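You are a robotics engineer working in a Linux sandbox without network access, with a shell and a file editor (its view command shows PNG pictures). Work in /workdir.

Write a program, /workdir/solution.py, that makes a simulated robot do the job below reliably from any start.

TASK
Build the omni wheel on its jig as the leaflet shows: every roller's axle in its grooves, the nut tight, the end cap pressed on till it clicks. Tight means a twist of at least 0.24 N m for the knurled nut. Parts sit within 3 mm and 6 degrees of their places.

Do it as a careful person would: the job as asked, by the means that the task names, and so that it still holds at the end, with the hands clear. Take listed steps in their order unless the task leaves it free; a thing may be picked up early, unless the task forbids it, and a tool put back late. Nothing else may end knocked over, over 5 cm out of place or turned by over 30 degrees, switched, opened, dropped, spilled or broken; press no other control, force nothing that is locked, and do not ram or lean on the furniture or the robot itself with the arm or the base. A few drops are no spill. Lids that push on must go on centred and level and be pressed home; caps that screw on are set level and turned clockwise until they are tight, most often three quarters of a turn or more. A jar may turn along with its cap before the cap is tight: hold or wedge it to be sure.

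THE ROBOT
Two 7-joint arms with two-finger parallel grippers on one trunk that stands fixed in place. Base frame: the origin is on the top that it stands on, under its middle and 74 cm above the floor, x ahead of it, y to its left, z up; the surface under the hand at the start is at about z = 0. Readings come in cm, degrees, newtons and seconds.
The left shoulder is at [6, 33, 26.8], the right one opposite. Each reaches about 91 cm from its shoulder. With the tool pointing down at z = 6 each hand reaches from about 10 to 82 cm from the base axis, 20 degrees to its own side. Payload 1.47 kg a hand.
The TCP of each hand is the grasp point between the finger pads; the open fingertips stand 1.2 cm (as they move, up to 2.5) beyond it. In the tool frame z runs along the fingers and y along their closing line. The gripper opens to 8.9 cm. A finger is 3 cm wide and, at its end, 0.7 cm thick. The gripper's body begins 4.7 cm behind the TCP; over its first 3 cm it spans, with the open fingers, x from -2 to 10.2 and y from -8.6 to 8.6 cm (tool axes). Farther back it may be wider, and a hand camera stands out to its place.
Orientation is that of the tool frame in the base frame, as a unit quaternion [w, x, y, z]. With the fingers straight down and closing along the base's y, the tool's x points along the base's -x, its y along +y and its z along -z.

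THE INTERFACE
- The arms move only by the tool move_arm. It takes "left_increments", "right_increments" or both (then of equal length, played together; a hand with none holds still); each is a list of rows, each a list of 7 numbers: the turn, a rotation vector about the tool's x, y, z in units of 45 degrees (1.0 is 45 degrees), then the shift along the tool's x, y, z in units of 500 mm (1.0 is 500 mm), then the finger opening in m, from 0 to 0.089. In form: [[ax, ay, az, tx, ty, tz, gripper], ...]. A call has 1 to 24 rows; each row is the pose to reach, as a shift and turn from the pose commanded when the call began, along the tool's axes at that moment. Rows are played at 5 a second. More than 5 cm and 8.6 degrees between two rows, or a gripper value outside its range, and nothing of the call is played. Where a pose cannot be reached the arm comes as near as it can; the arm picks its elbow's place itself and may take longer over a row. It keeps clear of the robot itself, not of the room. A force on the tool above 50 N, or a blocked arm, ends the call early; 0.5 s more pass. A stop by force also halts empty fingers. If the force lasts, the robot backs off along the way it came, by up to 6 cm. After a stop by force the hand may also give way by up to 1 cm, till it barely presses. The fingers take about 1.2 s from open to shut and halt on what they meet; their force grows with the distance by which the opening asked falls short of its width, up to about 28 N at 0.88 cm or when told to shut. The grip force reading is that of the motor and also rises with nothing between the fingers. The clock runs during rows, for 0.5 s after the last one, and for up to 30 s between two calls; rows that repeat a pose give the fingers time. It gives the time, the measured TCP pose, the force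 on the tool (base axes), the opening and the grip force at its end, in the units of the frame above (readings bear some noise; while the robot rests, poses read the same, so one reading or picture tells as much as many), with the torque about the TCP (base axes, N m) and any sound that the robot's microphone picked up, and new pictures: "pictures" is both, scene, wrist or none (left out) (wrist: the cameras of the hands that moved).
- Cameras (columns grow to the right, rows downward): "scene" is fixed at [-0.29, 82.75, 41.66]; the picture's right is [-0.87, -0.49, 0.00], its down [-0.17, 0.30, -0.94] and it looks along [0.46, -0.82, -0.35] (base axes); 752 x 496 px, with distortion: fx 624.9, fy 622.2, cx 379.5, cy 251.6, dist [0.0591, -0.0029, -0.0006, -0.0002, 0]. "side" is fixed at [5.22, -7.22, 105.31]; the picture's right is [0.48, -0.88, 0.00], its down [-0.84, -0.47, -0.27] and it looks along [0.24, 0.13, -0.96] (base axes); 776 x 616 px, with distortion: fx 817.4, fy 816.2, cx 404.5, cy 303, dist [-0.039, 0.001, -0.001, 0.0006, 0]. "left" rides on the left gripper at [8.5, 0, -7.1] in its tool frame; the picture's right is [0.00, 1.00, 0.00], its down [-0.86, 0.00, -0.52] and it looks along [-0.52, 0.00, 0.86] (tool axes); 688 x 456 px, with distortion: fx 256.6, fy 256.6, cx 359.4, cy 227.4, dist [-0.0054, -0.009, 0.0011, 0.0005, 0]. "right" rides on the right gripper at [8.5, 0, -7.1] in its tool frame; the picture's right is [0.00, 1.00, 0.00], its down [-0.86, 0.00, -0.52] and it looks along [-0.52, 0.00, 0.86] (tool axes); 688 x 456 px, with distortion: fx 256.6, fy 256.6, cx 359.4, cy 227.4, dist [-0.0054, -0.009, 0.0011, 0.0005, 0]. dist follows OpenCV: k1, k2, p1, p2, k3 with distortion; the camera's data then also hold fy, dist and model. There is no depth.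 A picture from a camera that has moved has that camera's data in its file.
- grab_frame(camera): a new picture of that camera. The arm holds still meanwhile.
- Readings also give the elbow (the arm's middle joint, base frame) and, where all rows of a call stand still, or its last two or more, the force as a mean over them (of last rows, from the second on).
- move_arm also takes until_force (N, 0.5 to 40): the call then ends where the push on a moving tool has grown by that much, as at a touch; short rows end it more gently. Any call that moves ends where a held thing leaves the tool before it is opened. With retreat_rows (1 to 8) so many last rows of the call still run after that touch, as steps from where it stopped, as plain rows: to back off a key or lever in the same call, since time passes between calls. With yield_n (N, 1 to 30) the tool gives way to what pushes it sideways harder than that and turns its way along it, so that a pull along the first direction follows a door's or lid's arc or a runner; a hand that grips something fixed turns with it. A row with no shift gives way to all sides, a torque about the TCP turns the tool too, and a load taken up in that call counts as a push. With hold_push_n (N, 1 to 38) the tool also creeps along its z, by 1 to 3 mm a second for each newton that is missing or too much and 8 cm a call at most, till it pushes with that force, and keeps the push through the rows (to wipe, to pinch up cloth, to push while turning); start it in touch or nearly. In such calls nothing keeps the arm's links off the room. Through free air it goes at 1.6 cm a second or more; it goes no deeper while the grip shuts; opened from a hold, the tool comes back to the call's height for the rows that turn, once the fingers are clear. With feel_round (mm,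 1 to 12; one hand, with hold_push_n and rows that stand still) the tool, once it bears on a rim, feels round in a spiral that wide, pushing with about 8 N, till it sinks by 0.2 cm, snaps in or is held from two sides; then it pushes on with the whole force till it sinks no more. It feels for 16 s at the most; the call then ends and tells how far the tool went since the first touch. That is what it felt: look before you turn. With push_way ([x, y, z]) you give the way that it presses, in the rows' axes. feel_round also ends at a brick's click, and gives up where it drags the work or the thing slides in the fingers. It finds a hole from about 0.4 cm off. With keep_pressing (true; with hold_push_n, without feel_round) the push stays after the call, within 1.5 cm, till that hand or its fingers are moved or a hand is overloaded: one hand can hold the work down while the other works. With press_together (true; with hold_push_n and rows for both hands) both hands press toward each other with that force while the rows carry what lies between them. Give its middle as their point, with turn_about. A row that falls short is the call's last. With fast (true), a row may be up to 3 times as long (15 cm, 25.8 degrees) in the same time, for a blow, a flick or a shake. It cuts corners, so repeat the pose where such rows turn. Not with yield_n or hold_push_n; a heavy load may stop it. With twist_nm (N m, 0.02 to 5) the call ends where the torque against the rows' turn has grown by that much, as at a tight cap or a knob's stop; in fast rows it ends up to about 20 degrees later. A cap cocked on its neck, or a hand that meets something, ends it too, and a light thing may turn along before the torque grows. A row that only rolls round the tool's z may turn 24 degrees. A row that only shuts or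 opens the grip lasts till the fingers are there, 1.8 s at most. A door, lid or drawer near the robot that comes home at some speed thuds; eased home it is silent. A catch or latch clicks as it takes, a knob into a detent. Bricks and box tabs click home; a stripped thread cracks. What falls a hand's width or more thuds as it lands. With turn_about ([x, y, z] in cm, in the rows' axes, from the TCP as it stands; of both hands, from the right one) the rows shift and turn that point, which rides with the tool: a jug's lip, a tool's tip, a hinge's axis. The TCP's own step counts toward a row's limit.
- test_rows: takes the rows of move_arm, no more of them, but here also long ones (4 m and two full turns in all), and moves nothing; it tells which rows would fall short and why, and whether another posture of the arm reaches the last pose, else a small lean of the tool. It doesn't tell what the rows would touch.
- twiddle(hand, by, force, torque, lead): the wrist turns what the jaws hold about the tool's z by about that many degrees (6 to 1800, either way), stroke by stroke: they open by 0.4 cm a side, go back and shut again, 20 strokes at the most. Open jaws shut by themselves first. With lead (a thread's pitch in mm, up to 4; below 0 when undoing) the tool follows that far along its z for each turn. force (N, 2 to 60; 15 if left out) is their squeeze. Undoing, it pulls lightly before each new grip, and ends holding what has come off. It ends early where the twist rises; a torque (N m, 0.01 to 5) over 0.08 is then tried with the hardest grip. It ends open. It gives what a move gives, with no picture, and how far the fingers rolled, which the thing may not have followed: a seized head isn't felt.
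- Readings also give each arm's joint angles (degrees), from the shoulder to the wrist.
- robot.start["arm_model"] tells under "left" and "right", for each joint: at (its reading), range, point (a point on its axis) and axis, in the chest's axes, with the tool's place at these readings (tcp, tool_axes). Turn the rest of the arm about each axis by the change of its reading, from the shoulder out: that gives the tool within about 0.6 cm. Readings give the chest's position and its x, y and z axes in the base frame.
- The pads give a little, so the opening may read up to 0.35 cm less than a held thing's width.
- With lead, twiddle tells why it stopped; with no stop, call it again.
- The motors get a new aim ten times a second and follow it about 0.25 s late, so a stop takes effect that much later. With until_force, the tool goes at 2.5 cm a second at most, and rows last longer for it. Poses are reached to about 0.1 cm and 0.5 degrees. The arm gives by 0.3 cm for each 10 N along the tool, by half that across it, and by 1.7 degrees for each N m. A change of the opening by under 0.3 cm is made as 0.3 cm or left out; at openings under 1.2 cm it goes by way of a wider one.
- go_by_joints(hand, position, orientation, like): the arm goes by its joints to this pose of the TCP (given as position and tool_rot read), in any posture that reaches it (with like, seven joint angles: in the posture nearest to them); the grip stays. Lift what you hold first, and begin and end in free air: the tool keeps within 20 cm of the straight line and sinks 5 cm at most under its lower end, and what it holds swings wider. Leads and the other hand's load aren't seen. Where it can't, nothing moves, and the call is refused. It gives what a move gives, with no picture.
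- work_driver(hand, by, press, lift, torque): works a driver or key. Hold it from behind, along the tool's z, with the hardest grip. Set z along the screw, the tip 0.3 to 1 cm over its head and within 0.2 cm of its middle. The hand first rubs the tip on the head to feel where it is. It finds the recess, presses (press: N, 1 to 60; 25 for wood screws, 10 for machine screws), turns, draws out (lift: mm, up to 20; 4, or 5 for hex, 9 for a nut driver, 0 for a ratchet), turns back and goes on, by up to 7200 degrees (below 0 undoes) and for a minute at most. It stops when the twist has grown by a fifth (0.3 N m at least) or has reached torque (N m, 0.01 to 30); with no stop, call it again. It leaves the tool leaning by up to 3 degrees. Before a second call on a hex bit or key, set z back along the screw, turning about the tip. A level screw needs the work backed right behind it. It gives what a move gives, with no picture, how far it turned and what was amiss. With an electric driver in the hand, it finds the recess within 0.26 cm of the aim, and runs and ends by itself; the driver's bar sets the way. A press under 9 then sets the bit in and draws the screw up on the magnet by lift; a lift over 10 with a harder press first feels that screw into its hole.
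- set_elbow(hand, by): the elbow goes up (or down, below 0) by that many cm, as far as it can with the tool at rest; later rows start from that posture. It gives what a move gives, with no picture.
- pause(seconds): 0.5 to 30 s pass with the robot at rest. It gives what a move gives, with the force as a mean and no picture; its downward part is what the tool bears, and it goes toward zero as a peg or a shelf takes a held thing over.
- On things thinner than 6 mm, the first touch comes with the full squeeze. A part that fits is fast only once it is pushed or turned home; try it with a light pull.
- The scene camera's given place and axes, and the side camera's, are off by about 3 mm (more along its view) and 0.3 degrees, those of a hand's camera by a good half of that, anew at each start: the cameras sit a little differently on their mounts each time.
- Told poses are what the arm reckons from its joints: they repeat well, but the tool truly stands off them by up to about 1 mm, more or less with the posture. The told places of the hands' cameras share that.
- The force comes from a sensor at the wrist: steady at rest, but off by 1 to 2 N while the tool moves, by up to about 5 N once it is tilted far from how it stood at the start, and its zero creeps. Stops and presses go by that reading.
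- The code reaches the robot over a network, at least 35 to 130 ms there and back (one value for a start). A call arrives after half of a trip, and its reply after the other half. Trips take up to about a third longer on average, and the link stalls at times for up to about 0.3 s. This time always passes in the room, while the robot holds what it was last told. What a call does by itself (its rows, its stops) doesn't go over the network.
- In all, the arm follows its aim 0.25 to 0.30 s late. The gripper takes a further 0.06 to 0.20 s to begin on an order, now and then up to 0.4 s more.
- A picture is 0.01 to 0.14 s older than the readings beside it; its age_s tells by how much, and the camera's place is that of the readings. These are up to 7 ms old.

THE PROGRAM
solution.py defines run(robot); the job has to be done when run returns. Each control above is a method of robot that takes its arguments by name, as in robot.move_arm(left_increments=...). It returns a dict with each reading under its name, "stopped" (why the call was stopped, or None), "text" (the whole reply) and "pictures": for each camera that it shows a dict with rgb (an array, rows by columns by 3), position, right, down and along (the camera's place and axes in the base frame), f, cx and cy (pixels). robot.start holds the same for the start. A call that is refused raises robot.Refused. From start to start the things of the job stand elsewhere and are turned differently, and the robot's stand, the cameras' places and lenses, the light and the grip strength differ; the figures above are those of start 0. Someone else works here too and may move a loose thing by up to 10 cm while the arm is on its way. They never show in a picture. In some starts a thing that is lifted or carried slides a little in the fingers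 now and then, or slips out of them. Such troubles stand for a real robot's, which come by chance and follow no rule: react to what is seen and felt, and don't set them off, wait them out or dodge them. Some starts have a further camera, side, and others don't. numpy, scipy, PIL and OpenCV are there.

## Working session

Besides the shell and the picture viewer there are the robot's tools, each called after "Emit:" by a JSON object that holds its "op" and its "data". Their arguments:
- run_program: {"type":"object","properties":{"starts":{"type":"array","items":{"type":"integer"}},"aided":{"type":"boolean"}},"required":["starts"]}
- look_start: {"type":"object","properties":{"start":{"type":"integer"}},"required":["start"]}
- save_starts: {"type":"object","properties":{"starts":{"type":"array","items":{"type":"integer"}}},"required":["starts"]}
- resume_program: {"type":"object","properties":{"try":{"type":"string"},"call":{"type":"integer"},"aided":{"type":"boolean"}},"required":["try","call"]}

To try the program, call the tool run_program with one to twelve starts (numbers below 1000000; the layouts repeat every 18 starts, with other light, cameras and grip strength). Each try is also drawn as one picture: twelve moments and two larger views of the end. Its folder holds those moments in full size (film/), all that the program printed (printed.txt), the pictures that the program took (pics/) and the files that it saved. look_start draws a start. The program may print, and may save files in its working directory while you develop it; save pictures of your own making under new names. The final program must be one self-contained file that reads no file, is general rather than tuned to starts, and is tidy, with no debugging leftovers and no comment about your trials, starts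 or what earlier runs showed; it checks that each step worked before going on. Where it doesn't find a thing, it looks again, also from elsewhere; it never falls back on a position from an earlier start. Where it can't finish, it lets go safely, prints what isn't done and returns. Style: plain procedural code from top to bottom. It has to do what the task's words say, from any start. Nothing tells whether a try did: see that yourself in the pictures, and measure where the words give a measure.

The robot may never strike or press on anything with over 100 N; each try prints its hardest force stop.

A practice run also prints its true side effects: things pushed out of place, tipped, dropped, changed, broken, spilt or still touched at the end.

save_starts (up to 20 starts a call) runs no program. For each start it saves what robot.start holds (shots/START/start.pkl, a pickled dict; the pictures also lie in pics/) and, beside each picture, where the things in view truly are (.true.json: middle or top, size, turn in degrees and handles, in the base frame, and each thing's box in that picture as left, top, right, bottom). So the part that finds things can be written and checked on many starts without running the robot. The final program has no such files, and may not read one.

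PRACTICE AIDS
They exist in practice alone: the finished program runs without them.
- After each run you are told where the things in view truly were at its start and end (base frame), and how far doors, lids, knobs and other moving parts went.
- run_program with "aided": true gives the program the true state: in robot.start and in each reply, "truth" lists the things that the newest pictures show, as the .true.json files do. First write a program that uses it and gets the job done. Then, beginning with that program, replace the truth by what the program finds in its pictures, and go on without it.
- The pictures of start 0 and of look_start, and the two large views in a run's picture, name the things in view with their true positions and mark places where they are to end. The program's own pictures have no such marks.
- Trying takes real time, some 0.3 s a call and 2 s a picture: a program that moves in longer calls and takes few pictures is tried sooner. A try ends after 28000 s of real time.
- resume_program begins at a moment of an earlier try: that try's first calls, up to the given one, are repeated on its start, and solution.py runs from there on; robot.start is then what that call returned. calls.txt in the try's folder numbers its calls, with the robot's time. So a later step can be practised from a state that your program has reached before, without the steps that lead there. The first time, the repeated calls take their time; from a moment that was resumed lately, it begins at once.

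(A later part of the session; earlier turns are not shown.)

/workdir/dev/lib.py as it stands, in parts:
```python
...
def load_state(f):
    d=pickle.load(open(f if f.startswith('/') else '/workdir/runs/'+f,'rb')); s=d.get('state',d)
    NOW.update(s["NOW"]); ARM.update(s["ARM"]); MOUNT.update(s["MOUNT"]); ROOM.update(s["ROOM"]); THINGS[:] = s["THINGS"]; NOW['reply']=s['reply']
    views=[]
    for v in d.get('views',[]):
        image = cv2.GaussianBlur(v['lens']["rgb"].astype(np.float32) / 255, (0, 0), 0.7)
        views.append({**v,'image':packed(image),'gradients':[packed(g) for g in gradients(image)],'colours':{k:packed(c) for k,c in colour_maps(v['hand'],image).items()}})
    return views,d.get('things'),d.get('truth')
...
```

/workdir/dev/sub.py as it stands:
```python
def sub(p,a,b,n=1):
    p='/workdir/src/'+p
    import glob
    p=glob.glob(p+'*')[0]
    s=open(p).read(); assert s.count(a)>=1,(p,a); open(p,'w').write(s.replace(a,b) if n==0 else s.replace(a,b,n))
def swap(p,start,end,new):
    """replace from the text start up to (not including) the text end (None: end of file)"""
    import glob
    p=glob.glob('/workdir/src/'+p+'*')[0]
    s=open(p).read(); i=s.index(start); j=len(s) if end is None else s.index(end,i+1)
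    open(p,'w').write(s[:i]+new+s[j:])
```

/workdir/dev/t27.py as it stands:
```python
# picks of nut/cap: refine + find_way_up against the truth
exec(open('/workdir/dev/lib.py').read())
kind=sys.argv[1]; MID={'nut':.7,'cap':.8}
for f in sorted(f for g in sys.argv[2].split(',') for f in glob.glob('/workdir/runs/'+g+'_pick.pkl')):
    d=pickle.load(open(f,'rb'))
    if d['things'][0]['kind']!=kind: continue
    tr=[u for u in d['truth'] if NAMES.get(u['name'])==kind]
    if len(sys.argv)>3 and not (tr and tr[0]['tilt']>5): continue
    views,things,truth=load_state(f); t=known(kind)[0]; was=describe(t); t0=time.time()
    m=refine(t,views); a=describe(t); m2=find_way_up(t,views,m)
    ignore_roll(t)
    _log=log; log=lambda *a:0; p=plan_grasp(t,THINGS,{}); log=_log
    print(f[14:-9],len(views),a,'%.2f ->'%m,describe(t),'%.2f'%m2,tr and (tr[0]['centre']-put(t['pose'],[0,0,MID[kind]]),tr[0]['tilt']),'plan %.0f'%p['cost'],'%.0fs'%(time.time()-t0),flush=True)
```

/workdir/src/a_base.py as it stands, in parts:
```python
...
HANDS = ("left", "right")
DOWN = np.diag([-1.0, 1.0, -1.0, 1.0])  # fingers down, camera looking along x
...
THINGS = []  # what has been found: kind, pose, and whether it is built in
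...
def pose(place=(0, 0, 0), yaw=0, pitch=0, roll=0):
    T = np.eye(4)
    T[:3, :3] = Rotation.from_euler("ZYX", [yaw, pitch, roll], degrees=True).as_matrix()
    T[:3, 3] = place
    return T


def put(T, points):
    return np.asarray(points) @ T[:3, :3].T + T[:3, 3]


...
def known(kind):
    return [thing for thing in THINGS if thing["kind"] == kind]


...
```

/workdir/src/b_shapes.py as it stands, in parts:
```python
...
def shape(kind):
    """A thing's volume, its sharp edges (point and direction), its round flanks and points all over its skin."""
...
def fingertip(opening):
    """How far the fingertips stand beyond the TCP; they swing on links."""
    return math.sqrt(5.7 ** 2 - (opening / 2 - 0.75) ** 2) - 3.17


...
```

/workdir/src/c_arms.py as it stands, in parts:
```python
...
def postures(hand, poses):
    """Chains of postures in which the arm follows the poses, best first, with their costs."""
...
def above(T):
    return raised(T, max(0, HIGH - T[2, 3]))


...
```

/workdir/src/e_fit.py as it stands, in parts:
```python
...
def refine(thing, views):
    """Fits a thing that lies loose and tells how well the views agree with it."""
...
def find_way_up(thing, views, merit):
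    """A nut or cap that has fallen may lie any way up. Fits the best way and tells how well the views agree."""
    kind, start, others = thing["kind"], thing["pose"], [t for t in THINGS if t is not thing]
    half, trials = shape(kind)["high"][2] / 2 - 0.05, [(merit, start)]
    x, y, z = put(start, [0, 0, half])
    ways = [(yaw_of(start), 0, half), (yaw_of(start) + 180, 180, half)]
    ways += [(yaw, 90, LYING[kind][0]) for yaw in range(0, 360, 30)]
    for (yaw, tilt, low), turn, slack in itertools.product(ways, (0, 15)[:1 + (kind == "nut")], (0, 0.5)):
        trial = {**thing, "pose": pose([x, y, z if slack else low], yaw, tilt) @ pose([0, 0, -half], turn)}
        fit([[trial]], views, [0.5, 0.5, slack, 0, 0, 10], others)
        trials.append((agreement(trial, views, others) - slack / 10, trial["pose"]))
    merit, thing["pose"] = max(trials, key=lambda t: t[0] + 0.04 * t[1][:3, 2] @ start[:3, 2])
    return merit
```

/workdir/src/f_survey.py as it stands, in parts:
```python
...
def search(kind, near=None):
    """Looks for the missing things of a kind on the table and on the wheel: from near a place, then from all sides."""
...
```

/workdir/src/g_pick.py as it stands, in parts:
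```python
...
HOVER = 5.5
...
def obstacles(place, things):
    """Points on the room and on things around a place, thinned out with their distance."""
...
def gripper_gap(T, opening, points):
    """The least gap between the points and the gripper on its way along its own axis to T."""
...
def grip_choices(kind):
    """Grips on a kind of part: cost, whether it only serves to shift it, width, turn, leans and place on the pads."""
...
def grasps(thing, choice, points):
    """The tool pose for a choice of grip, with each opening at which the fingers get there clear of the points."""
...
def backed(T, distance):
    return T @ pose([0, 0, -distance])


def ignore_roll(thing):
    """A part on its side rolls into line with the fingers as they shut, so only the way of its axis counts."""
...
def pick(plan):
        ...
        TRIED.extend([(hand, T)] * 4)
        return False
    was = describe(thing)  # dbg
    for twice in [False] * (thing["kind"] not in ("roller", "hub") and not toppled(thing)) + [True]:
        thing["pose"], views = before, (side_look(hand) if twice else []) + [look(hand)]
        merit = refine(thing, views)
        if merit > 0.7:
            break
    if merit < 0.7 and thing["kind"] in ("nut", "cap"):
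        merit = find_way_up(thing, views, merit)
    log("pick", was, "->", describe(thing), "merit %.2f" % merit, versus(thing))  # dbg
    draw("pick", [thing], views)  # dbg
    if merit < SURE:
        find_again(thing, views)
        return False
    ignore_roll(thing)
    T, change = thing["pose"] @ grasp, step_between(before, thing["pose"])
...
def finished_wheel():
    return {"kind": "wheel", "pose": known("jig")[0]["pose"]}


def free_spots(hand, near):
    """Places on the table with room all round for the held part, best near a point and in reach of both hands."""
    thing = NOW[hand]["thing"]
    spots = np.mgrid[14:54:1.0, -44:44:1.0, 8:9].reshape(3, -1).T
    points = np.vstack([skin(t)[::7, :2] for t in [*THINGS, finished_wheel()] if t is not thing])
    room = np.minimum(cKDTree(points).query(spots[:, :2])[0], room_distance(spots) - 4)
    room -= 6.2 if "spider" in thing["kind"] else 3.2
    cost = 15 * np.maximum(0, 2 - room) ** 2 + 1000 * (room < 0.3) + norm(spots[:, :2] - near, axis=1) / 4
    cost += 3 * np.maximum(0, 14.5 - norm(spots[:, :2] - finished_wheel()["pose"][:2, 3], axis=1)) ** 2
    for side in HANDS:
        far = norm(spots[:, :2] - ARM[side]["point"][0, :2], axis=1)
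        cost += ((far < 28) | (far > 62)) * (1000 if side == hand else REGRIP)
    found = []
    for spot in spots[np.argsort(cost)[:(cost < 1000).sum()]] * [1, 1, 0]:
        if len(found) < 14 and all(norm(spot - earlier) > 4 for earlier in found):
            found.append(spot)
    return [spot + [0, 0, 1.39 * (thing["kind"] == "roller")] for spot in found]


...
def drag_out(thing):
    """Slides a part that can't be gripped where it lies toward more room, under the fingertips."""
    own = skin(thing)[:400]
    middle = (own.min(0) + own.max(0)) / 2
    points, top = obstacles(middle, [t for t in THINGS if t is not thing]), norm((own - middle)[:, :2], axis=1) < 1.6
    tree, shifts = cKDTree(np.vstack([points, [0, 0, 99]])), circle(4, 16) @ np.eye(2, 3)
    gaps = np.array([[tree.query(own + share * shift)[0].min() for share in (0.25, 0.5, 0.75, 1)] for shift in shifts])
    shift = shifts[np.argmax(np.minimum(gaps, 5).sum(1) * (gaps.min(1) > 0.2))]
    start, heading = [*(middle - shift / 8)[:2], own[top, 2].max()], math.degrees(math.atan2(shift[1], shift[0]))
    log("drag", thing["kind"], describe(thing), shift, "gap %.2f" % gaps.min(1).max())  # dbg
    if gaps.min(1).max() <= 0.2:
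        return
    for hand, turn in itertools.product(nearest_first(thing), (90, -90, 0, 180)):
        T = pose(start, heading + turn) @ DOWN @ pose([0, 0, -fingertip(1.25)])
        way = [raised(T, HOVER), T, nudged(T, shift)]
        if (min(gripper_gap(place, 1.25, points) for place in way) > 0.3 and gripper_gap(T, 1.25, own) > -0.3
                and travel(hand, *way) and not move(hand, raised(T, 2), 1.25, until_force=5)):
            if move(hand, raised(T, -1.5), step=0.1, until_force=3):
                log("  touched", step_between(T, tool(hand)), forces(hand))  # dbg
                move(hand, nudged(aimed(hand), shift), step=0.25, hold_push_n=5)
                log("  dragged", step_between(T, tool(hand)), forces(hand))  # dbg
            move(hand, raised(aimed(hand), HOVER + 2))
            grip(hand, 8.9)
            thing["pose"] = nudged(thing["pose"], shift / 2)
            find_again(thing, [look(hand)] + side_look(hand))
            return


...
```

```bash
cd /workdir && python3 - <<'EOF'
exec(open('dev/sub.py').read())
sub('e', '''    half, trials = shape(kind)["high"][2] / 2 - 0.05, [(merit, start)]
    x, y, z = put(start, [0, 0, half])
''', '''    half, trials = shape(kind)["high"][2] / 2 - 0.05, [(merit - 0.05, start)]
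    x, y, z = put(start, [0, 0, half])
''')
sub('e', '''    merit, thing["pose"] = max(trials, key=lambda t: t[0] + 0.04 * t[1][:3, 2] @ start[:3, 2])
''', '''    alike = 0.04 * (kind == "nut")  # its two faces look alike
    merit, thing["pose"] = max(trials, key=lambda t: t[0] + alike * t[1][:3, 2] @ start[:3, 2])
''')
sub('g', '''    if merit < 0.7 and thing["kind"] in ("nut", "cap"):''', '''    if thing["kind"] in ("nut", "cap") and (merit < 0.75 or thing["pose"][2, 3] > 0.1):''')
EOF
cat > dev/t28.py <<'EOF'
exec(open('/workdir/dev/lib.py').read())
views,things,truth=load_state('045_start239/d961_pick.pkl'); t=known('cap')[0]
m=refine(t,views); find_way_up(t,views,m); ignore_roll(t); print(t['pose'])
pts=obstacles(t['pose'][:3,3],[u for u in THINGS if u is not t])
for c in sorted(grip_choices('cap')):
    for w in grasps(t,c,pts):
        T=w['tool']; print(c,w['cost'],T[:3,2],T[:3,0],[postures(h,[above(backed(T,HOVER)),backed(T,HOVER),T])[1].min(initial=1000) for h in HANDS])
    if c[3] in (0,180) and abs(c[4])>50:
        T = t["pose"] @ pose([0, 0, .7], *c[3:6]) @ DOWN @ pose([c[6], 0, c[7] - fingertip(2.2)])
        print('   ',c,T[:3,2],gripper_gap(T,3.0,pts))
EOF
python3 dev/t28.py; cat src/c_arms.py | sed -n 1,278p
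```

```text
[[-0.   -0.98 -0.2  33.78]
 [ 0.   -0.2   0.98 -8.36]
 [-1.    0.    0.    1.09]
 [ 0.    0.    0.    1.  ]]
    (56.5, True, 2.2, 0, -55, 0, 0, 0.35) [ 0.11 -0.56 -0.82] -1.4446026682853699
    (56.5, True, 2.2, 0, 55, 0, 0, 0.35) [ 0.11 -0.56  0.82] 2.0
    (56.5, True, 2.2, 180, -55, 0, 0, 0.35) [ 0.11 -0.56  0.82] 2.0
    (56.5, True, 2.2, 180, 55, 0, 0, 0.35) [ 0.11 -0.56 -0.82] -1.5428006112575532
    (58.599999999999994, True, 2.2, 0, -62, 0, 0, 0.35) [ 0.09 -0.46 -0.88] -1.1551737785339355
    (58.599999999999994, True, 2.2, 0, 62, 0, 0, 0.35) [ 0.09 -0.46  0.88] 2.0
    (58.599999999999994, True, 2.2, 180, -62, 0, 0, 0.35) [ 0.09 -0.46  0.88] 2.0
    (58.599999999999994, True, 2.2, 180, 62, 0, 0, 0.35) [ 0.09 -0.46 -0.88] -1.5293296933174134
    (61.0, True, 2.2, 0, -70, 0, 0, 0.35) [ 0.07 -0.34 -0.94] -0.03949928283691406
    (61.0, True, 2.2, 0, 70, 0, 0, 0.35) [ 0.07 -0.34  0.94] 2.0
    (61.0, True, 2.2, 180, -70, 0, 0, 0.35) [ 0.07 -0.34  0.94] 2.0
    (61.0, True, 2.2, 180, 70, 0, 0, 0.35) [ 0.07 -0.34 -0.94] -1.2377626419067385
    (93.1, True, 2.2, 0, -132, 0, 0.9, 0.35) [-0.13  0.66 -0.74] 2.0
    (93.1, True, 2.2, 0, 132, 0, -0.9, 0.35) [-0.13  0.66  0.74] 2.0
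    (93.1, True, 2.2, 180, -132, 0, 0.9, 0.35) [-0.13  0.66  0.74] 2.0
    (93.1, True, 2.2, 180, 132, 0, -0.9, 0.35) [-0.13  0.66 -0.74] 2.0
# ---------------------------------------------------------------- arms

# Balls that enclose the right arm (the left is its mirror): link, place from the shoulder at zero angles, radius.
LINK_BALLS = np.array([
    [1, 0, 7, 0, 5.2], [1, 0, 7, 8, 5.2], [1, 0, 3.5, 13, 5], [1, 0, 0, 18, 5], [2, 2, 0, 24, 5],
    [2, 5.25, 0, 29.3, 5.2], [3, 5.25, -8, 29.3, 5.5], [3, 1.5, -7.5, 35, 5.2], [3, -2.5, -4, 41, 4.8],
    [3, -2.5, 0, 46, 4.5], [4, -2.5, -1, 52, 4.3], [4, -2.5, -5, 58, 4], [4, -2.5, -6, 63.5, 4.3],
    [5, -2.5, 0, 63.5, 4.3], [5, -10.1, 0, 62, 4.5], [5, -10.1, 0, 68, 4.3]])
TOOL_BALLS = np.array([[0, 0, -14, 4.3], [0, 0, -8.5, 4], [8.7, 0, -8, 2.3], [5.5, 0, -10.5, 1.5],
                       [-3.5, 0, -10, 2.3], [0, 4.5, -6, 2.2], [0, -4.5, -6, 2.2], [0, 0, 0, 2.5]])
RADII = np.r_[LINK_BALLS[:, 4], TOOL_BALLS[:, 3]]
BERTH = np.r_[np.full(len(RADII) - 3, 2.4), 3.9, 3.9, 2.4]  # what the robot keeps between these and its other arm
HIGH = 20   # height of the TCP at which a hand and its load pass over everything on the table
REAR = -24  # the elbows stay ahead of this x
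MAST = (-0.6, 0)  # foot of the robot's camera mast
BOARD = np.array([-0.81, 0, 0.587])  # the way that the leaflet faces


def load_arms(start):
    chest, axes = np.array(start["chest position"], float), np.array(start["chest axes"], float).T
    for hand, told in start["arm_model"].items():
        axis = np.array(told["axis"]) @ axes.T
        ARM[hand] = {"at": np.array(told["at"]), "range": np.array(told["range"]).T,
                     "point": np.array(told["point"]) @ axes.T + chest, "axis": axis / norm(axis, axis=1)[:, None],
                     "tcp": axes @ told["tcp"] + chest, "tool": axes @ np.array(told["tool_axes"]).T}
        point, axis, tcp, R, _ = [part[0] for part in forward(hand, np.zeros((1, 7)))]
        ARM[hand].update(at=np.zeros(7), point=point, axis=axis, tcp=tcp, tool=R,
                         balls=point[0] + LINK_BALLS[:, 1:4] * [1, 1 if hand == "right" else -1, 1])


def forward(hand, q):
    """Joint points, joint axes, TCP, tool axes and link turns for the postures q (n x 7)."""
    arm, n = ARM[hand], len(q)
    R, shift = np.tile(np.eye(3), (n, 1, 1)), np.zeros((n, 3))
    points, axes, turns = np.empty((n, 7, 3)), np.empty((n, 7, 3)), np.empty((n, 7, 3, 3))
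    angles = np.radians(q - arm["at"])[..., None, None]
    for i, (point, (x, y, z)) in enumerate(zip(arm["point"], arm["axis"])):
        points[:, i], axes[:, i] = R @ point + shift, R @ arm["axis"][i]
        K = np.array([[0, -z, y], [z, 0, -x], [-y, x, 0]])
        R = turns[:, i] = R @ (np.eye(3) + np.sin(angles[:, i]) * K + (1 - np.cos(angles[:, i])) * (K @ K))
        shift = points[:, i] - R @ point
    return points, axes, R @ arm["tcp"] + shift, R @ arm["tool"], turns


def reach(hand, q, T, rounds):
    """Moves the postures q by the least joint motion to the tool pose T; also tells which got there."""
    for _ in range(rounds):
        points, axes, tcp, R, _ = forward(hand, q)
        miss = np.c_[(T[:3, 3] - tcp) / 30, Rotation.from_matrix(T[:3, :3] @ R.transpose(0, 2, 1)).as_rotvec()]
        J = np.concatenate([np.cross(axes, tcp[:, None] - points) / 30, axes], 2)
        dq = np.degrees(J @ np.linalg.solve(J.transpose(0, 2, 1) @ J + 1e-3 * np.eye(6), miss[..., None]))[..., 0]
        q = np.clip(q + dq * np.minimum(1, 25 / (abs(dq).max(1, keepdims=True) + 1e-9)), *ARM[hand]["range"])
    return q, norm(miss, axis=1) < 3e-3


def arm_balls(hand, q):
    points, _, tcp, R, turns = forward(hand, q)
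    k = LINK_BALLS[:, 0].astype(int)
    links = points[:, k] + np.einsum("nkij,kj->nki", turns[:, k], ARM[hand]["balls"] - ARM[hand]["point"][k])
    return np.concatenate([links, tcp[:, None] + TOOL_BALLS[:, :3] @ R.transpose(0, 2, 1)], 1)


def rod_distance(points, a, b):
    a, along = np.array(a, float), np.subtract(b, a)
    t = np.clip((points - a) @ along / (along @ along), 0, 1)
    return norm(points - a - t[..., None] * along, axis=-1)


def room_distance(points):
    """Distance of points from the walls, the unseen room behind, the leaflet, and the mast with its foot and plate."""
    local = put(inv(ROOM["leaflet"]), points)
    board = np.maximum.reduce([local @ BOARD, abs(local[..., 1]) - 21, local[..., 2] - 26.5])
    foot = np.maximum(norm(points[..., :2] - MAST, axis=-1) - 5.0, points[..., 2] - 8)
    plate = abs(points - [-3, 0, 9.7]) - [10, 2.5, 1.4]
    return np.minimum.reduce([board, 20.5 - local[..., 0], points[..., 1] - ROOM["wall"], points[..., 0] - REAR, foot,
                              norm(np.maximum(plate, 0), axis=-1) + np.minimum(plate.max(-1), 0),
                              rod_distance(points, [-1, 0, 11], [-19, 0, 80]) - 2.3])


def arm_clearance(hand, q):
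    """For each posture, the least gap between the arm and the room, the robot and the parts' height.
    Down among the parts the gripper is left to gripper_gap()."""
    balls, links = arm_balls(hand, q), len(LINK_BALLS)
    gap = room_distance(balls)
    gap[:, links:] += np.where(balls[:, -1:, 2] < HIGH - 3, 6, 1)
    gap[:, :links] = np.minimum(gap[:, :links], balls[:, :links, 2] - 11)
    for side in HANDS:
        shoulder, k = ARM[side]["point"][0], 8 * (side == hand)
        column = rod_distance(balls, shoulder * [1, 1, 0], shoulder) - 5.2 - BERTH * (side != hand)
        gap[:, k:] = np.minimum(gap, column)[:, k:]
    gap[:, 12:] = np.minimum(gap[:, 12:], (norm(balls[:, 12:, None] - balls[:, None, :4], axis=-1) - RADII[:4]).min(2))
    return (gap - RADII).min(1)


def gap_between_arms(hand, q, q_other):
    distance = norm(arm_balls(hand, q)[:, :, None] - arm_balls(other(hand), q_other[None])[0], axis=-1)
    return (distance - RADII - RADII[:, None] - np.maximum(BERTH, BERTH[:, None])).min((1, 2))


def posture_cost(hand, q):
    low, high = ARM[hand]["range"]
    slack, gap = np.minimum(q - low, high - q) - [0, 0, 0, 6, 0, 0, 0], arm_clearance(hand, q)
    return ((np.maximum(0, 15 - slack) ** 2).sum(1) / 10 + 3 * np.maximum(0, 5 - gap) ** 2
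            + 1000 * ((gap < 0.5) | (slack.min(1) < 3)))


def postures(hand, poses):
    """Chains of postures in which the arm follows the poses, best first, with their costs."""
    aim = poses[0][:3, 3] - ARM[hand]["point"][0]
    bearing = math.degrees(math.atan2(aim[1], aim[0])) * (1 if hand == "right" else -1)
    seeds = [[bearing + turn, raise_by, -turn * k, 130, -0.3 * turn, 70, roll] for turn in range(-100, 101, 20)
             for raise_by, k in ((-20, 1), (20, 1), (-50, 0.7)) for roll in (-100, 100)]
    first, ok = reach(hand, np.array([joints(hand)] + seeds), poses[0], 24)
    chain = [first[ok]]
    if not ok.any():
        return [], np.zeros(0)
    cost = posture_cost(hand, chain[0])
    for T in poses[1:]:
        q, ok = reach(hand, chain[-1], T, 7)
        chain, cost = chain + [q], np.maximum(cost, posture_cost(hand, q) + 1000 * ~ok)
    cost += (abs(chain[0][:, 2]) + abs(chain[0][:, 4])) / 20 + abs(chain[0] - joints(hand)).sum(1) / 60
    order = [i for i in np.argsort(cost) if cost[i] < 1000]
    return np.stack(chain, 1)[order], cost[order]


def call(name, **arguments):
    NOW["reply"] = getattr(NOW["robot"], name)(**arguments)
    NOW["heard"] += "".join(line for line in NOW["reply"]["text"].splitlines() if line.startswith("heard"))
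    return NOW["reply"]


def aimed(hand):
    return NOW[hand]["aim"]


def note_aim(hand, T):
    """Keeps the pose that the arm has been sent to: rows count from it, and the measured pose scatters round it."""
    miss = step_between(T, tool(hand))
    log("      aim", hand, miss) if 0.14 < norm(miss[:3]) else None  # dbg
    NOW[hand]["aim"] = T if norm(miss[:3]) < 0.25 and norm(miss[3:]) < 1.5 else tool(hand)


def move(hand, T, opening=None, step=3.0, turn=7, rest=0, **options):
    """Moves the tool along a straight line to T, or holds it still for None. Tells why it stopped early, if so."""
    if opening is not None:
        NOW[hand]["opening"] = opening
    while True:
        here = aimed(hand)
        way = np.zeros(6) if T is None else step_between(here, T, here[:3, :3])
        count = max(1, math.ceil(max(norm(way[:3]) / step, norm(way[3:]) / turn)))
        shares = np.minimum(1, np.arange(1, count + rest + 1) / count)[:24]
        rows = [[*(way[3:] * s / 45), *(way[:3] * s / 50), NOW[hand]["opening"] / 100] for s in shares]
        reply = call("move_arm", **{hand + "_increments": np.array(rows).tolist()}, **options)
        stopped = reply["stopped"] or ("out of reach" if "out of reach" in reply["text"] else None)
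        share = put(inv(here), tool(hand)[:3, 3]) @ way[:3] / (way[:3] @ way[:3] + 1e-9) if stopped else shares[-1]
        on_line = "hold_push_n" not in options and (not stopped or "row's line" in stopped)
        note_aim(hand, nudged(here, share * way, here[:3, :3]) if on_line else tool(hand))
        if stopped or count <= 24 or norm(step_between(here, tool(hand))) < 1:
            return stopped


def grip(hand, opening):
    move(hand, None, opening, rest=2)


def gap_on_line(hand, T):
    """The least clearance of the arm if the tool goes straight to T."""
    here, q, gaps = aimed(hand), joints(hand)[None], []
    for share in np.linspace(0.2, 1, 5):
        q, ok = reach(hand, q, nudged(here, share * step_between(here, T)), 6)
        gaps.append(arm_clearance(hand, q)[0] - 9 * (not ok[0]))
    return min(gaps)


def lift(hand):
    """Raises the hand to the height for travelling: straight up, or aslant if the arm needs the room."""
    if aimed(hand)[2, 3] < HIGH - 0.5:
        ends = [nudged(above(aimed(hand)), [*shift, 0]) for shift in [(0, 0), *circle(2, 8), *circle(4, 8)]]
        end = next((T for T in ends if gap_on_line(hand, T) > 0), None)
        log("NOTE lift aslant", None if end is None else (end - ends[0])[:2, 3]) if end is not ends[0] else None  # dbg
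        move(hand, max(ends, key=lambda T: gap_on_line(hand, T)) if end is None else end)


def way_to(hand, chain):
    """The postures from the present one to the end of a chain, or None if the room or the parts are in the way."""
    way = joints(hand) + np.linspace(0, 1, 21)[:, None] * (chain[0] - joints(hand))
    gap, heights = arm_clearance(hand, way), forward(hand, way)[2][:, 2]
    if gap.min() > min(1, gap[0] - 0.1, gap[-1] - 0.1) and heights.min() > min(HIGH, heights[0]) - 2.5:
        return np.vstack([way, chain[1:]])
    return None


def clear_of_other(hand, way, q_other):
    gap = gap_between_arms(hand, way, q_other)
    return gap.min() > min(0.5, gap[0] - 0.1) and gap[-1] > 0.5


def swing(hand, T, q):
    if NOW[hand]["thing"] and not holds(hand):
        return False
    try:
        call("go_by_joints", hand=hand, position=(T[:3, 3] - NOW[hand]["offset"]).tolist(), like=q.tolist(),
             orientation=np.roll(Rotation.from_matrix(T[:3, :3]).as_quat(), 1).tolist())
    except NOW["robot"].Refused:
        return False
    note_aim(hand, T)
    return norm(step_between(tool(hand), T)[:3]) < 1


def rest_poses(hand):
    side = 1 if hand == "left" else -1
    return [pose([33, 35 * side, 33]) @ DOWN, pose([30, 33 * side, 66], 0, -40) @ DOWN]


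def swing_to(hand, T, passing=None):
    """Goes by the joints to T in the best posture with a clear way there that also clears the other arm's postures."""
    for chain in postures(hand, [T])[0]:
        if arm_clearance(hand, chain)[0] > 1.5 and (passing is None or clear_of_other(other(hand), passing, chain[0])):
            way = way_to(hand, chain)
            if way is not None and clear_of_other(hand, way, joints(other(hand))) and swing(hand, T, chain[0]):
                return True
    return False


def park(hand, passing=None):
    """Takes a hand out of the way; if postures of the other arm are given, out of their way too."""
    if passing is None and any(norm((tool(hand) - T)[:3, 3]) < 2 for T in rest_poses(hand)):
        return True
    lift(hand)
    for attempt in range(3 if passing is None else 1):
        log("park: no way", hand, attempt, joints(hand)) if attempt else None  # dbg
        if attempt == 2:
            move(hand, above_middle(hand))
        if attempt > 0:
            swing_to(hand, aimed(hand))
        if any(swing_to(hand, T, passing) for T in rest_poses(hand)):
            return True
    return False


def above(T):
    return raised(T, max(0, HIGH - T[2, 3]))


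def above_middle(hand):
    """The tool as it is turned now, high over the middle of the table."""
    return nudged(tool(hand), [28, 0, 28] - tool(hand)[:3, 3])


def travel(hand, *poses):
    """Brings the tool over the table to above the first pose, ready to go on through all of them."""
    poses = [above(poses[0]), *poses]
    if not len(postures(hand, poses)[0]):
        return False
    park(other(hand))
    lift(hand)
    for detour in (None, rest_poses(hand)[0], pose([30, 0, 30]) @ DOWN):
        if NOW[hand]["thing"] and not holds(hand):
            break
        if detour is not None:
            log("travel: detour", hand, joints(hand))  # dbg
            if not go_over(hand, [detour]):
                continue
        if go_over(hand, poses):
            return True
    return False


def go_over(hand, poses):
    """Goes by the joints to the first pose, in a posture that suits the others too; the other arm makes room."""
    ways = [way for chain in postures(hand, poses)[0][:25] for way in [way_to(hand, chain)] if way is not None]
    clear = [way for way in ways if clear_of_other(hand, way, joints(other(hand)))]
    if any(swing(hand, poses[0], way[20]) for way in clear[:4]):
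        return True
    log("go over: making room", hand, len(ways), len(clear))  # dbg
    return any(park(other(hand), way) and swing(hand, poses[0], way[20]) for way in ways[:5])
```

```bash
cd /workdir && python3 - <<'EOF'
exec(open('dev/sub.py').read())
sub('g', "np.minimum(gaps, 5)", "np.minimum(gaps, 12)")
sub('g', '''    cost += 3 * np.maximum(0, 14.5 - norm(spots[:, :2] - finished_wheel()["pose"][:2, 3], axis=1)) ** 2
''', '''    from_wheel = norm(spots[:, :2] - finished_wheel()["pose"][:2, 3], axis=1)
    cost += 3 * np.maximum(0, (19 if thing["pose"][2, 2] < -0.7 else 14.5) - from_wheel) ** 2
''')
EOF
(python3 dev/t27.py cap '04[05]_*/*,03[3-8]_*/*' > /tmp/cap.txt &  python3 dev/t27.py nut '04[045]_*/*,03[3-8]_*/*' > /tmp/nut.txt; wait); python3 - <<'EOF'
import re
for k in ('cap','nut'):
    L=open('/tmp/%s.txt'%k).read().splitlines(); ok=0
    for l in L:
        g=re.search(r'-> \(\S+ \S+ (\S+) y\S+ t(\S+)\) (\S+) (.*) plan',l)
        if abs(float(g.group(1)))<0.02 and float(g.group(2))<0.1 and (g.group(4).endswith(', 0)') or g.group(4)=='[]'): ok+=1
        else: print(l[:170])
    print(k,ok,'of',len(L),'plain upright')
EOF
```

```text
038_start141/d129 1 (36.32 -0.87 -0.00 y0.0 t0.0) 0.58 -> (35.33 -0.34 1.09 y-27.8 t90.0) 0.76 (array([ 0.17, -0.19, -0.29]), 0) plan 400 1s
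045_start237/d550 1 (10.30 10.81 0.00 y0.0 t0.0) 0.74 -> (10.08 10.74 1.59 y-0.0 t180.0) 0.88 (array([ 0.02, -0.04,  0.01]), 180) plan 143 2s
045_start237/d603 2 (30.07 -9.14 0.43 y-45.9 t3.4) 0.82 -> (30.05 -9.09 1.59 y-45.8 t180.0) 0.87 (array([-0.05, -0.01,  0.01]), 180) plan 144 3s
045_start237/d665 2 (33.93 -8.07 1.56 y-38.7 t179.9) 0.84 -> (33.94 -8.08 1.59 y-42.3 t180.0) 0.84 (array([-0.04,  0.08,  0.01]), 180) plan 143 3s
045_start237/d686 2 (35.21 -7.78 1.12 y-79.4 t91.9) 0.43 -> (32.95 -8.42 1.09 y-165.8 t90.0) 0.65 (array([-0.43, -0.17,  0.01]), 90) plan 71 2s
045_start237/d693 2 (33.50 -8.81 1.03 y-169.7 t85.3) 0.29 -> (34.10 -8.10 1.09 y-165.0 t90.0) 0.67 (array([-0.03, -0.09,  0.01]), 90) plan 71 2s
045_start237/d700 2 (34.10 -8.10 1.06 y-69.8 t90.5) 0.79 -> (34.06 -8.09 1.09 y15.9 t90.0) 0.79 (array([ 0.01, -0.09,  0.01]), 90) plan 70 2s
045_start239/d1008 2 (35.58 -7.80 0.00 y-8.4 t0.0) 0.38 -> (35.57 -8.66 1.09 y90.5 t90.0) 0.73 (array([ 0.04, -0.04,  0.01]), 87) plan 68 2s
045_start239/d1032 2 (33.94 -8.27 0.00 y45.0 t0.0) 0.02 -> (33.81 -6.42 -0.62 y-62.3 t90.0) 0.11 (array([-0.98,  0.13,  1.42]), 180) plan 400 2s
045_start239/d1036 1 (33.15 -6.90 0.39 y0.7 t0.8) 0.76 -> (33.14 -6.94 1.59 y0.7 t180.0) 0.88 (array([ 0.06, -0.06,  0.01]), 180) plan 146 2s
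045_start239/d1104 2 (32.57 -4.45 0.38 y0.3 t1.7) 0.78 -> (32.56 -4.51 1.59 y0.2 t180.0) 0.88 (array([0.04, 0.01, 0.01]), 180) plan 146 3s
045_start239/d645 2 (30.94 -6.67 0.54 y1.1 t1.3) 0.81 -> (30.94 -6.64 1.59 y1.0 t180.0) 0.83 (array([ 0.06, -0.06,  0.01]), 180) plan 146 2s
045_start239/d708 1 (21.77 4.72 0.00 y0.0 t0.0) 0.61 -> (21.37 4.72 1.59 y-0.9 t180.0) 0.95 (array([-0.07, -0.02,  0.01]), 180) plan 158 1s
045_start239/d725 1 (33.65 -7.83 0.00 y0.1 t0.0) 0.54 -> (33.50 -7.96 1.59 y0.1 t180.0) 0.87 [] plan 147 2s
045_start239/d773 2 (33.98 -8.05 0.45 y1.3 t1.7) 0.80 -> (33.96 -8.05 1.59 y1.2 t180.0) 0.88 [] plan 147 3s
045_start239/d819 1 (33.98 -7.68 0.00 y-45.0 t0.0) 0.71 -> (33.92 -7.91 1.59 y-45.0 t180.0) 0.88 [] plan 146 2s
045_start239/d840 1 (30.70 0.66 9.39 y-2.3 t4.5) 0.67 -> (30.61 0.61 10.62 y-2.3 t180.0) 0.73 (array([ 0.09, -0.01, -0.12]), 176) plan 103 2s
045_start239/d861 2 (34.04 -7.95 0.53 y1.9 t1.3) 0.81 -> (34.06 -7.96 1.59 y-1.1 t180.0) 0.87 (array([ 0.04, -0.04,  0.01]), 180) plan 144 3s
045_start239/d924 2 (34.06 -7.91 1.51 y-15.8 t171.4) 0.75 -> (34.07 -7.91 1.59 y-15.7 t180.0) 0.89 (array([ 0.03, -0.09,  0.01]), 180) plan 144 3s
045_start239/d934 2 (34.14 -7.89 1.46 y-53.8 t172.7) 0.62 -> (34.06 -7.98 1.59 y-49.0 t180.0) 0.91 (array([ 0.04, -0.02,  0.01]), 180) plan 146 3s
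045_start239/d941 2 (34.12 -7.89 1.48 y-52.3 t174.0) 0.68 -> (34.06 -7.97 1.59 y-54.3 t180.0) 0.90 (array([ 0.04, -0.03,  0.01]), 180) plan 145 3s
045_start239/d961 2 (33.78 -8.34 1.06 y-164.9 t86.4) 0.61 -> (33.78 -8.36 1.09 y101.5 t90.0) 0.65 (array([-0.02, -0.02,  0.01]), 87) plan 400 2s
045_start239/d981 2 (35.88 -7.63 0.42 y-7.1 t31.6) 0.59 -> (35.62 -8.15 1.09 y99.1 t90.0) 0.65 (array([ 0.01, -0.04,  0.01]), 87) plan 80 2s
045_start239/d989 2 (35.54 -7.70 0.25 y-6.4 t18.5) 0.41 -> (35.60 -8.13 1.09 y100.4 t90.0) 0.60 (array([ 0.04, -0.06,  0.01]), 87) plan 80 2s
cap 52 of 76 plain upright
038_start145/d641 2 (29.92 2.89 9.19 y-6.1 t34.4) 0.67 -> (29.92 2.89 9.19 y-6.1 t34.4) 0.62 (array([0.02, 0.04, 0.03]), 35) plan 89 4s
045_start236/d578 1 (41.82 28.96 0.00 y-8.5 t0.0) 0.72 -> (41.82 28.96 0.00 y21.4 t0.0) 0.72 (array([-0.02, -0.06, -0.  ]), 180) plan 16 2s
045_start236/d634 2 (29.99 -9.12 1.44 y-45.2 t179.8) 0.83 -> (29.97 -9.11 1.39 y-45.1 t180.0) 0.84 [] plan 163 3s
045_start236/d654 2 (29.87 -9.00 1.61 y46.3 t90.6) 0.79 -> (29.87 -9.00 1.61 y43.6 t90.6) 0.74 (array([ 0.03,  0.02, -0.01]), 90) plan 117 3s
045_start236/d661 2 (29.86 -9.03 1.61 y45.8 t91.5) 0.73 -> (29.86 -9.03 1.61 y39.5 t91.5) 0.68 (array([0.04, 0.04, 0.01]), 90) plan 119 3s
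nut 61 of 66 plain upright
```

```bash
cd /workdir && python3 - <<'EOF'
import cv2,numpy as np,glob
fs=['runs/038_start141/d129_pick0.jpg','runs/045_start237/d686_pick0.jpg','runs/045_start237/d686_pick1.jpg']
cv2.imwrite('/workdir/pics/a.png',np.hstack([cv2.resize(cv2.imread(n),(450,450)) for n in fs]))
EOF
W=200 python3 dev/ev.py 038_start141 120 140 | cut -c1-170; W=200 python3 dev/ev.py 045_start237 655 712 | grep -v "detect\|turn in seat\|wheel \[\|aim \|miss \|travel\|REFUSED\|low way" | cut -c1-170
```

```text
== 038_start141
125 detect hub (34.27 2.70 2.22 y85.6 t101.7) score 1.15 merit 0.59
125 detect hub (34.16 2.74 2.33 y95.5 t102.5) score 1.15 merit 0.58
125 detect hub (42.60 -19.17 2.01 y29.4 t73.9) score 0.95 merit 0.32
125 detect hub (42.38 -18.90 2.62 y21.4 t71.1) score 0.94 merit 0.29
125 turn in seat left hub 0 cost 3 gap 1.75
125 turn in seat right hub 0 cost 3 gap 1.75
125 plan hub (34.27 2.70 2.22 y85.6 t101.7) cost 400 None None
125 plan cap (36.25 -0.93 -0.00 y-0.0 t0.0) cost 117 left (([0.3, -0.2, 3.]), ([-30., -15., -0.]), 3.0, 'POOR')
129 pick (36.25 -0.93 -0.00 y-0.0 t0.0) -> (36.32 -0.87 -0.00 y-0.0 t0.0) merit 0.61 | true-est [-0.12 -0.03 0.] dyaw -38.0 tilt 0
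132 gripped F [0.5, 0.3, -0.8] M [-0.05, 0.04, -0.01] w 2.16 18.1 [0.04 -0.03 0. -0.06 -0.09 0.08]
132 low way [38. 13. 0.] None
132 low way [28. -24. 0.] 3.5
138 set down [0. -0.06 0.01 -0.01 0. 0.08] F [0.3, 0.5, -0.2] M [-0.08, 0.01, -0.01] w 2.16
   repeats: {}
== 045_start237
655 set down [0.04 0.05 0.33 0.12 -0.25 0.05] F [-1.9, 0.1, -0.1] M [-0.02, -0.28, 0.0] w 2.21
658 plan cap (34.00 -8.00 1.59 y-45.0 t180.0) cost 145 right (([1. , 0.3, -1.4]), ([15., -48., 180.]), 3.8, 'POOR')
665 pick (34.00 -8.00 1.59 y-45.0 t180.0) -> (33.93 -8.08 1.56 y-41.9 t179.9) merit 0.87 | true-est [-0.03 0.08 0.04] dyaw 39.9 tilt 180
668 gripped F [-0.7, -0.1, -0.5] M [0.08, 0.0, -0.06] w 2.21 22.6 [-0.03 0.04 -0.01 -0.07 0.05 -0.19]
670 spot [34. -8. 0.] cost 21
673 grip [0.02 0.02 0.02 0.06 -1.02 0.64] merit 0.77 0 | true-est [0. 0. -0.05] dyaw -1.9 tilt 90
675 set down [0.02 -0. -0.14 -0.25 0.11 -0.08] F [-1.7, 0.7, -0.1] M [-0.11, -0.09, 0.12] w 2.21
678 plan cap (34.00 -8.00 2.03 y-72.3 t89.0) cost 69 left (([1.7, 0.5, 1.9]), ([15., 55., 0.]), 3.8, 'POOR')
686 pick (34.00 -8.00 2.03 y-72.3 t89.0) -> (35.20 -7.75 1.14 y-83.2 t92.3) merit 0.27 | true-est [-1.13 -0.41 -0.01] dyaw 8.2 tilt 90
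686 LOST cap (35.20 -7.75 1.14 y-83.2 t92.3)
686 accept cap (33.43 -8.80 1.05 y166.2 t90.8) 0.66
686 plan cap (33.43 -8.80 1.05 y166.2 t90.8) cost 79 left (([-1.8, 1. , 1.5]), ([-30., -70., 0.]), 3.8, 'POOR')
686 plan cap (33.43 -8.80 1.05 y166.2 t90.8) cost 78 left (([-1.8, 1. , 1.5]), ([-30., -70., 0.]), 3.8, 'POOR')
686 in the way? cap (33.43 -8.80 1.05 y166.2 t90.8) 79 78
686 plan cap (33.43 -8.80 1.05 y166.2 t90.8) cost 78 left (([-1.8, 1. , 1.5]), ([-30., -70., 0.]), 3.8, 'POOR')
693 pick (33.43 -8.80 1.05 y166.2 t90.8) -> (33.30 -8.78 1.06 y166.2 t91.7) merit 0.22 | true-est [-0.22 -0.39 0.07] dyaw 28.8 tilt 90
693 LOST cap (33.30 -8.78 1.06 y166.2 t91.7)
693 accept cap (34.09 -8.10 1.10 y125.3 t89.8) 0.97
693 plan cap (34.09 -8.10 1.10 y125.3 t89.8) cost 71 left (([-2. , 0. , 1.4]), ([180., 70., 0.]), 3.8, 'POOR')
693 plan cap (34.09 -8.10 1.10 y125.3 t89.8) cost 71 left (([-2. , 0. , 1.4]), ([180., 70., 0.]), 3.8, 'POOR')
693 in the way? cap (34.09 -8.10 1.10 y125.3 t89.8) 71 71
693 plan cap (34.09 -8.10 1.10 y125.3 t89.8) cost 71 left (([-2. , 0. , 1.4]), ([180., 70., 0.]), 3.8, 'POOR')
700 pick (34.09 -8.10 1.10 y125.3 t89.8) -> (34.09 -8.11 1.06 y-45.5 t90.4) merit 0.79 | true-est [-0.02 -0.09 0.04] dyaw -29.5 tilt 90
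703 gripped F [-0.5, 0.4, 0.7] M [-0.02, -0.03, -0.02] w 2.16 24.7 [-0.05 -0.03 -0.01 0.07 -0.17 -0.32]
705 spot [34. -8. 0.] cost 20
705 go over: making room left 1 1
710 grip [-0.03 0.02 -0.02 -0.01 0.76 -0.25] merit 0.78 0 | true-est [-0.04 -0.05 0.07] dyaw 9.8 tilt 27
712 set down [-0.01 -0.03 -0.15 0.17 0.3 0.15] F [-0.4, -1.9, -0.2] M [0.2, 0.01, -0.12] w 2.16
   repeats: {}
```

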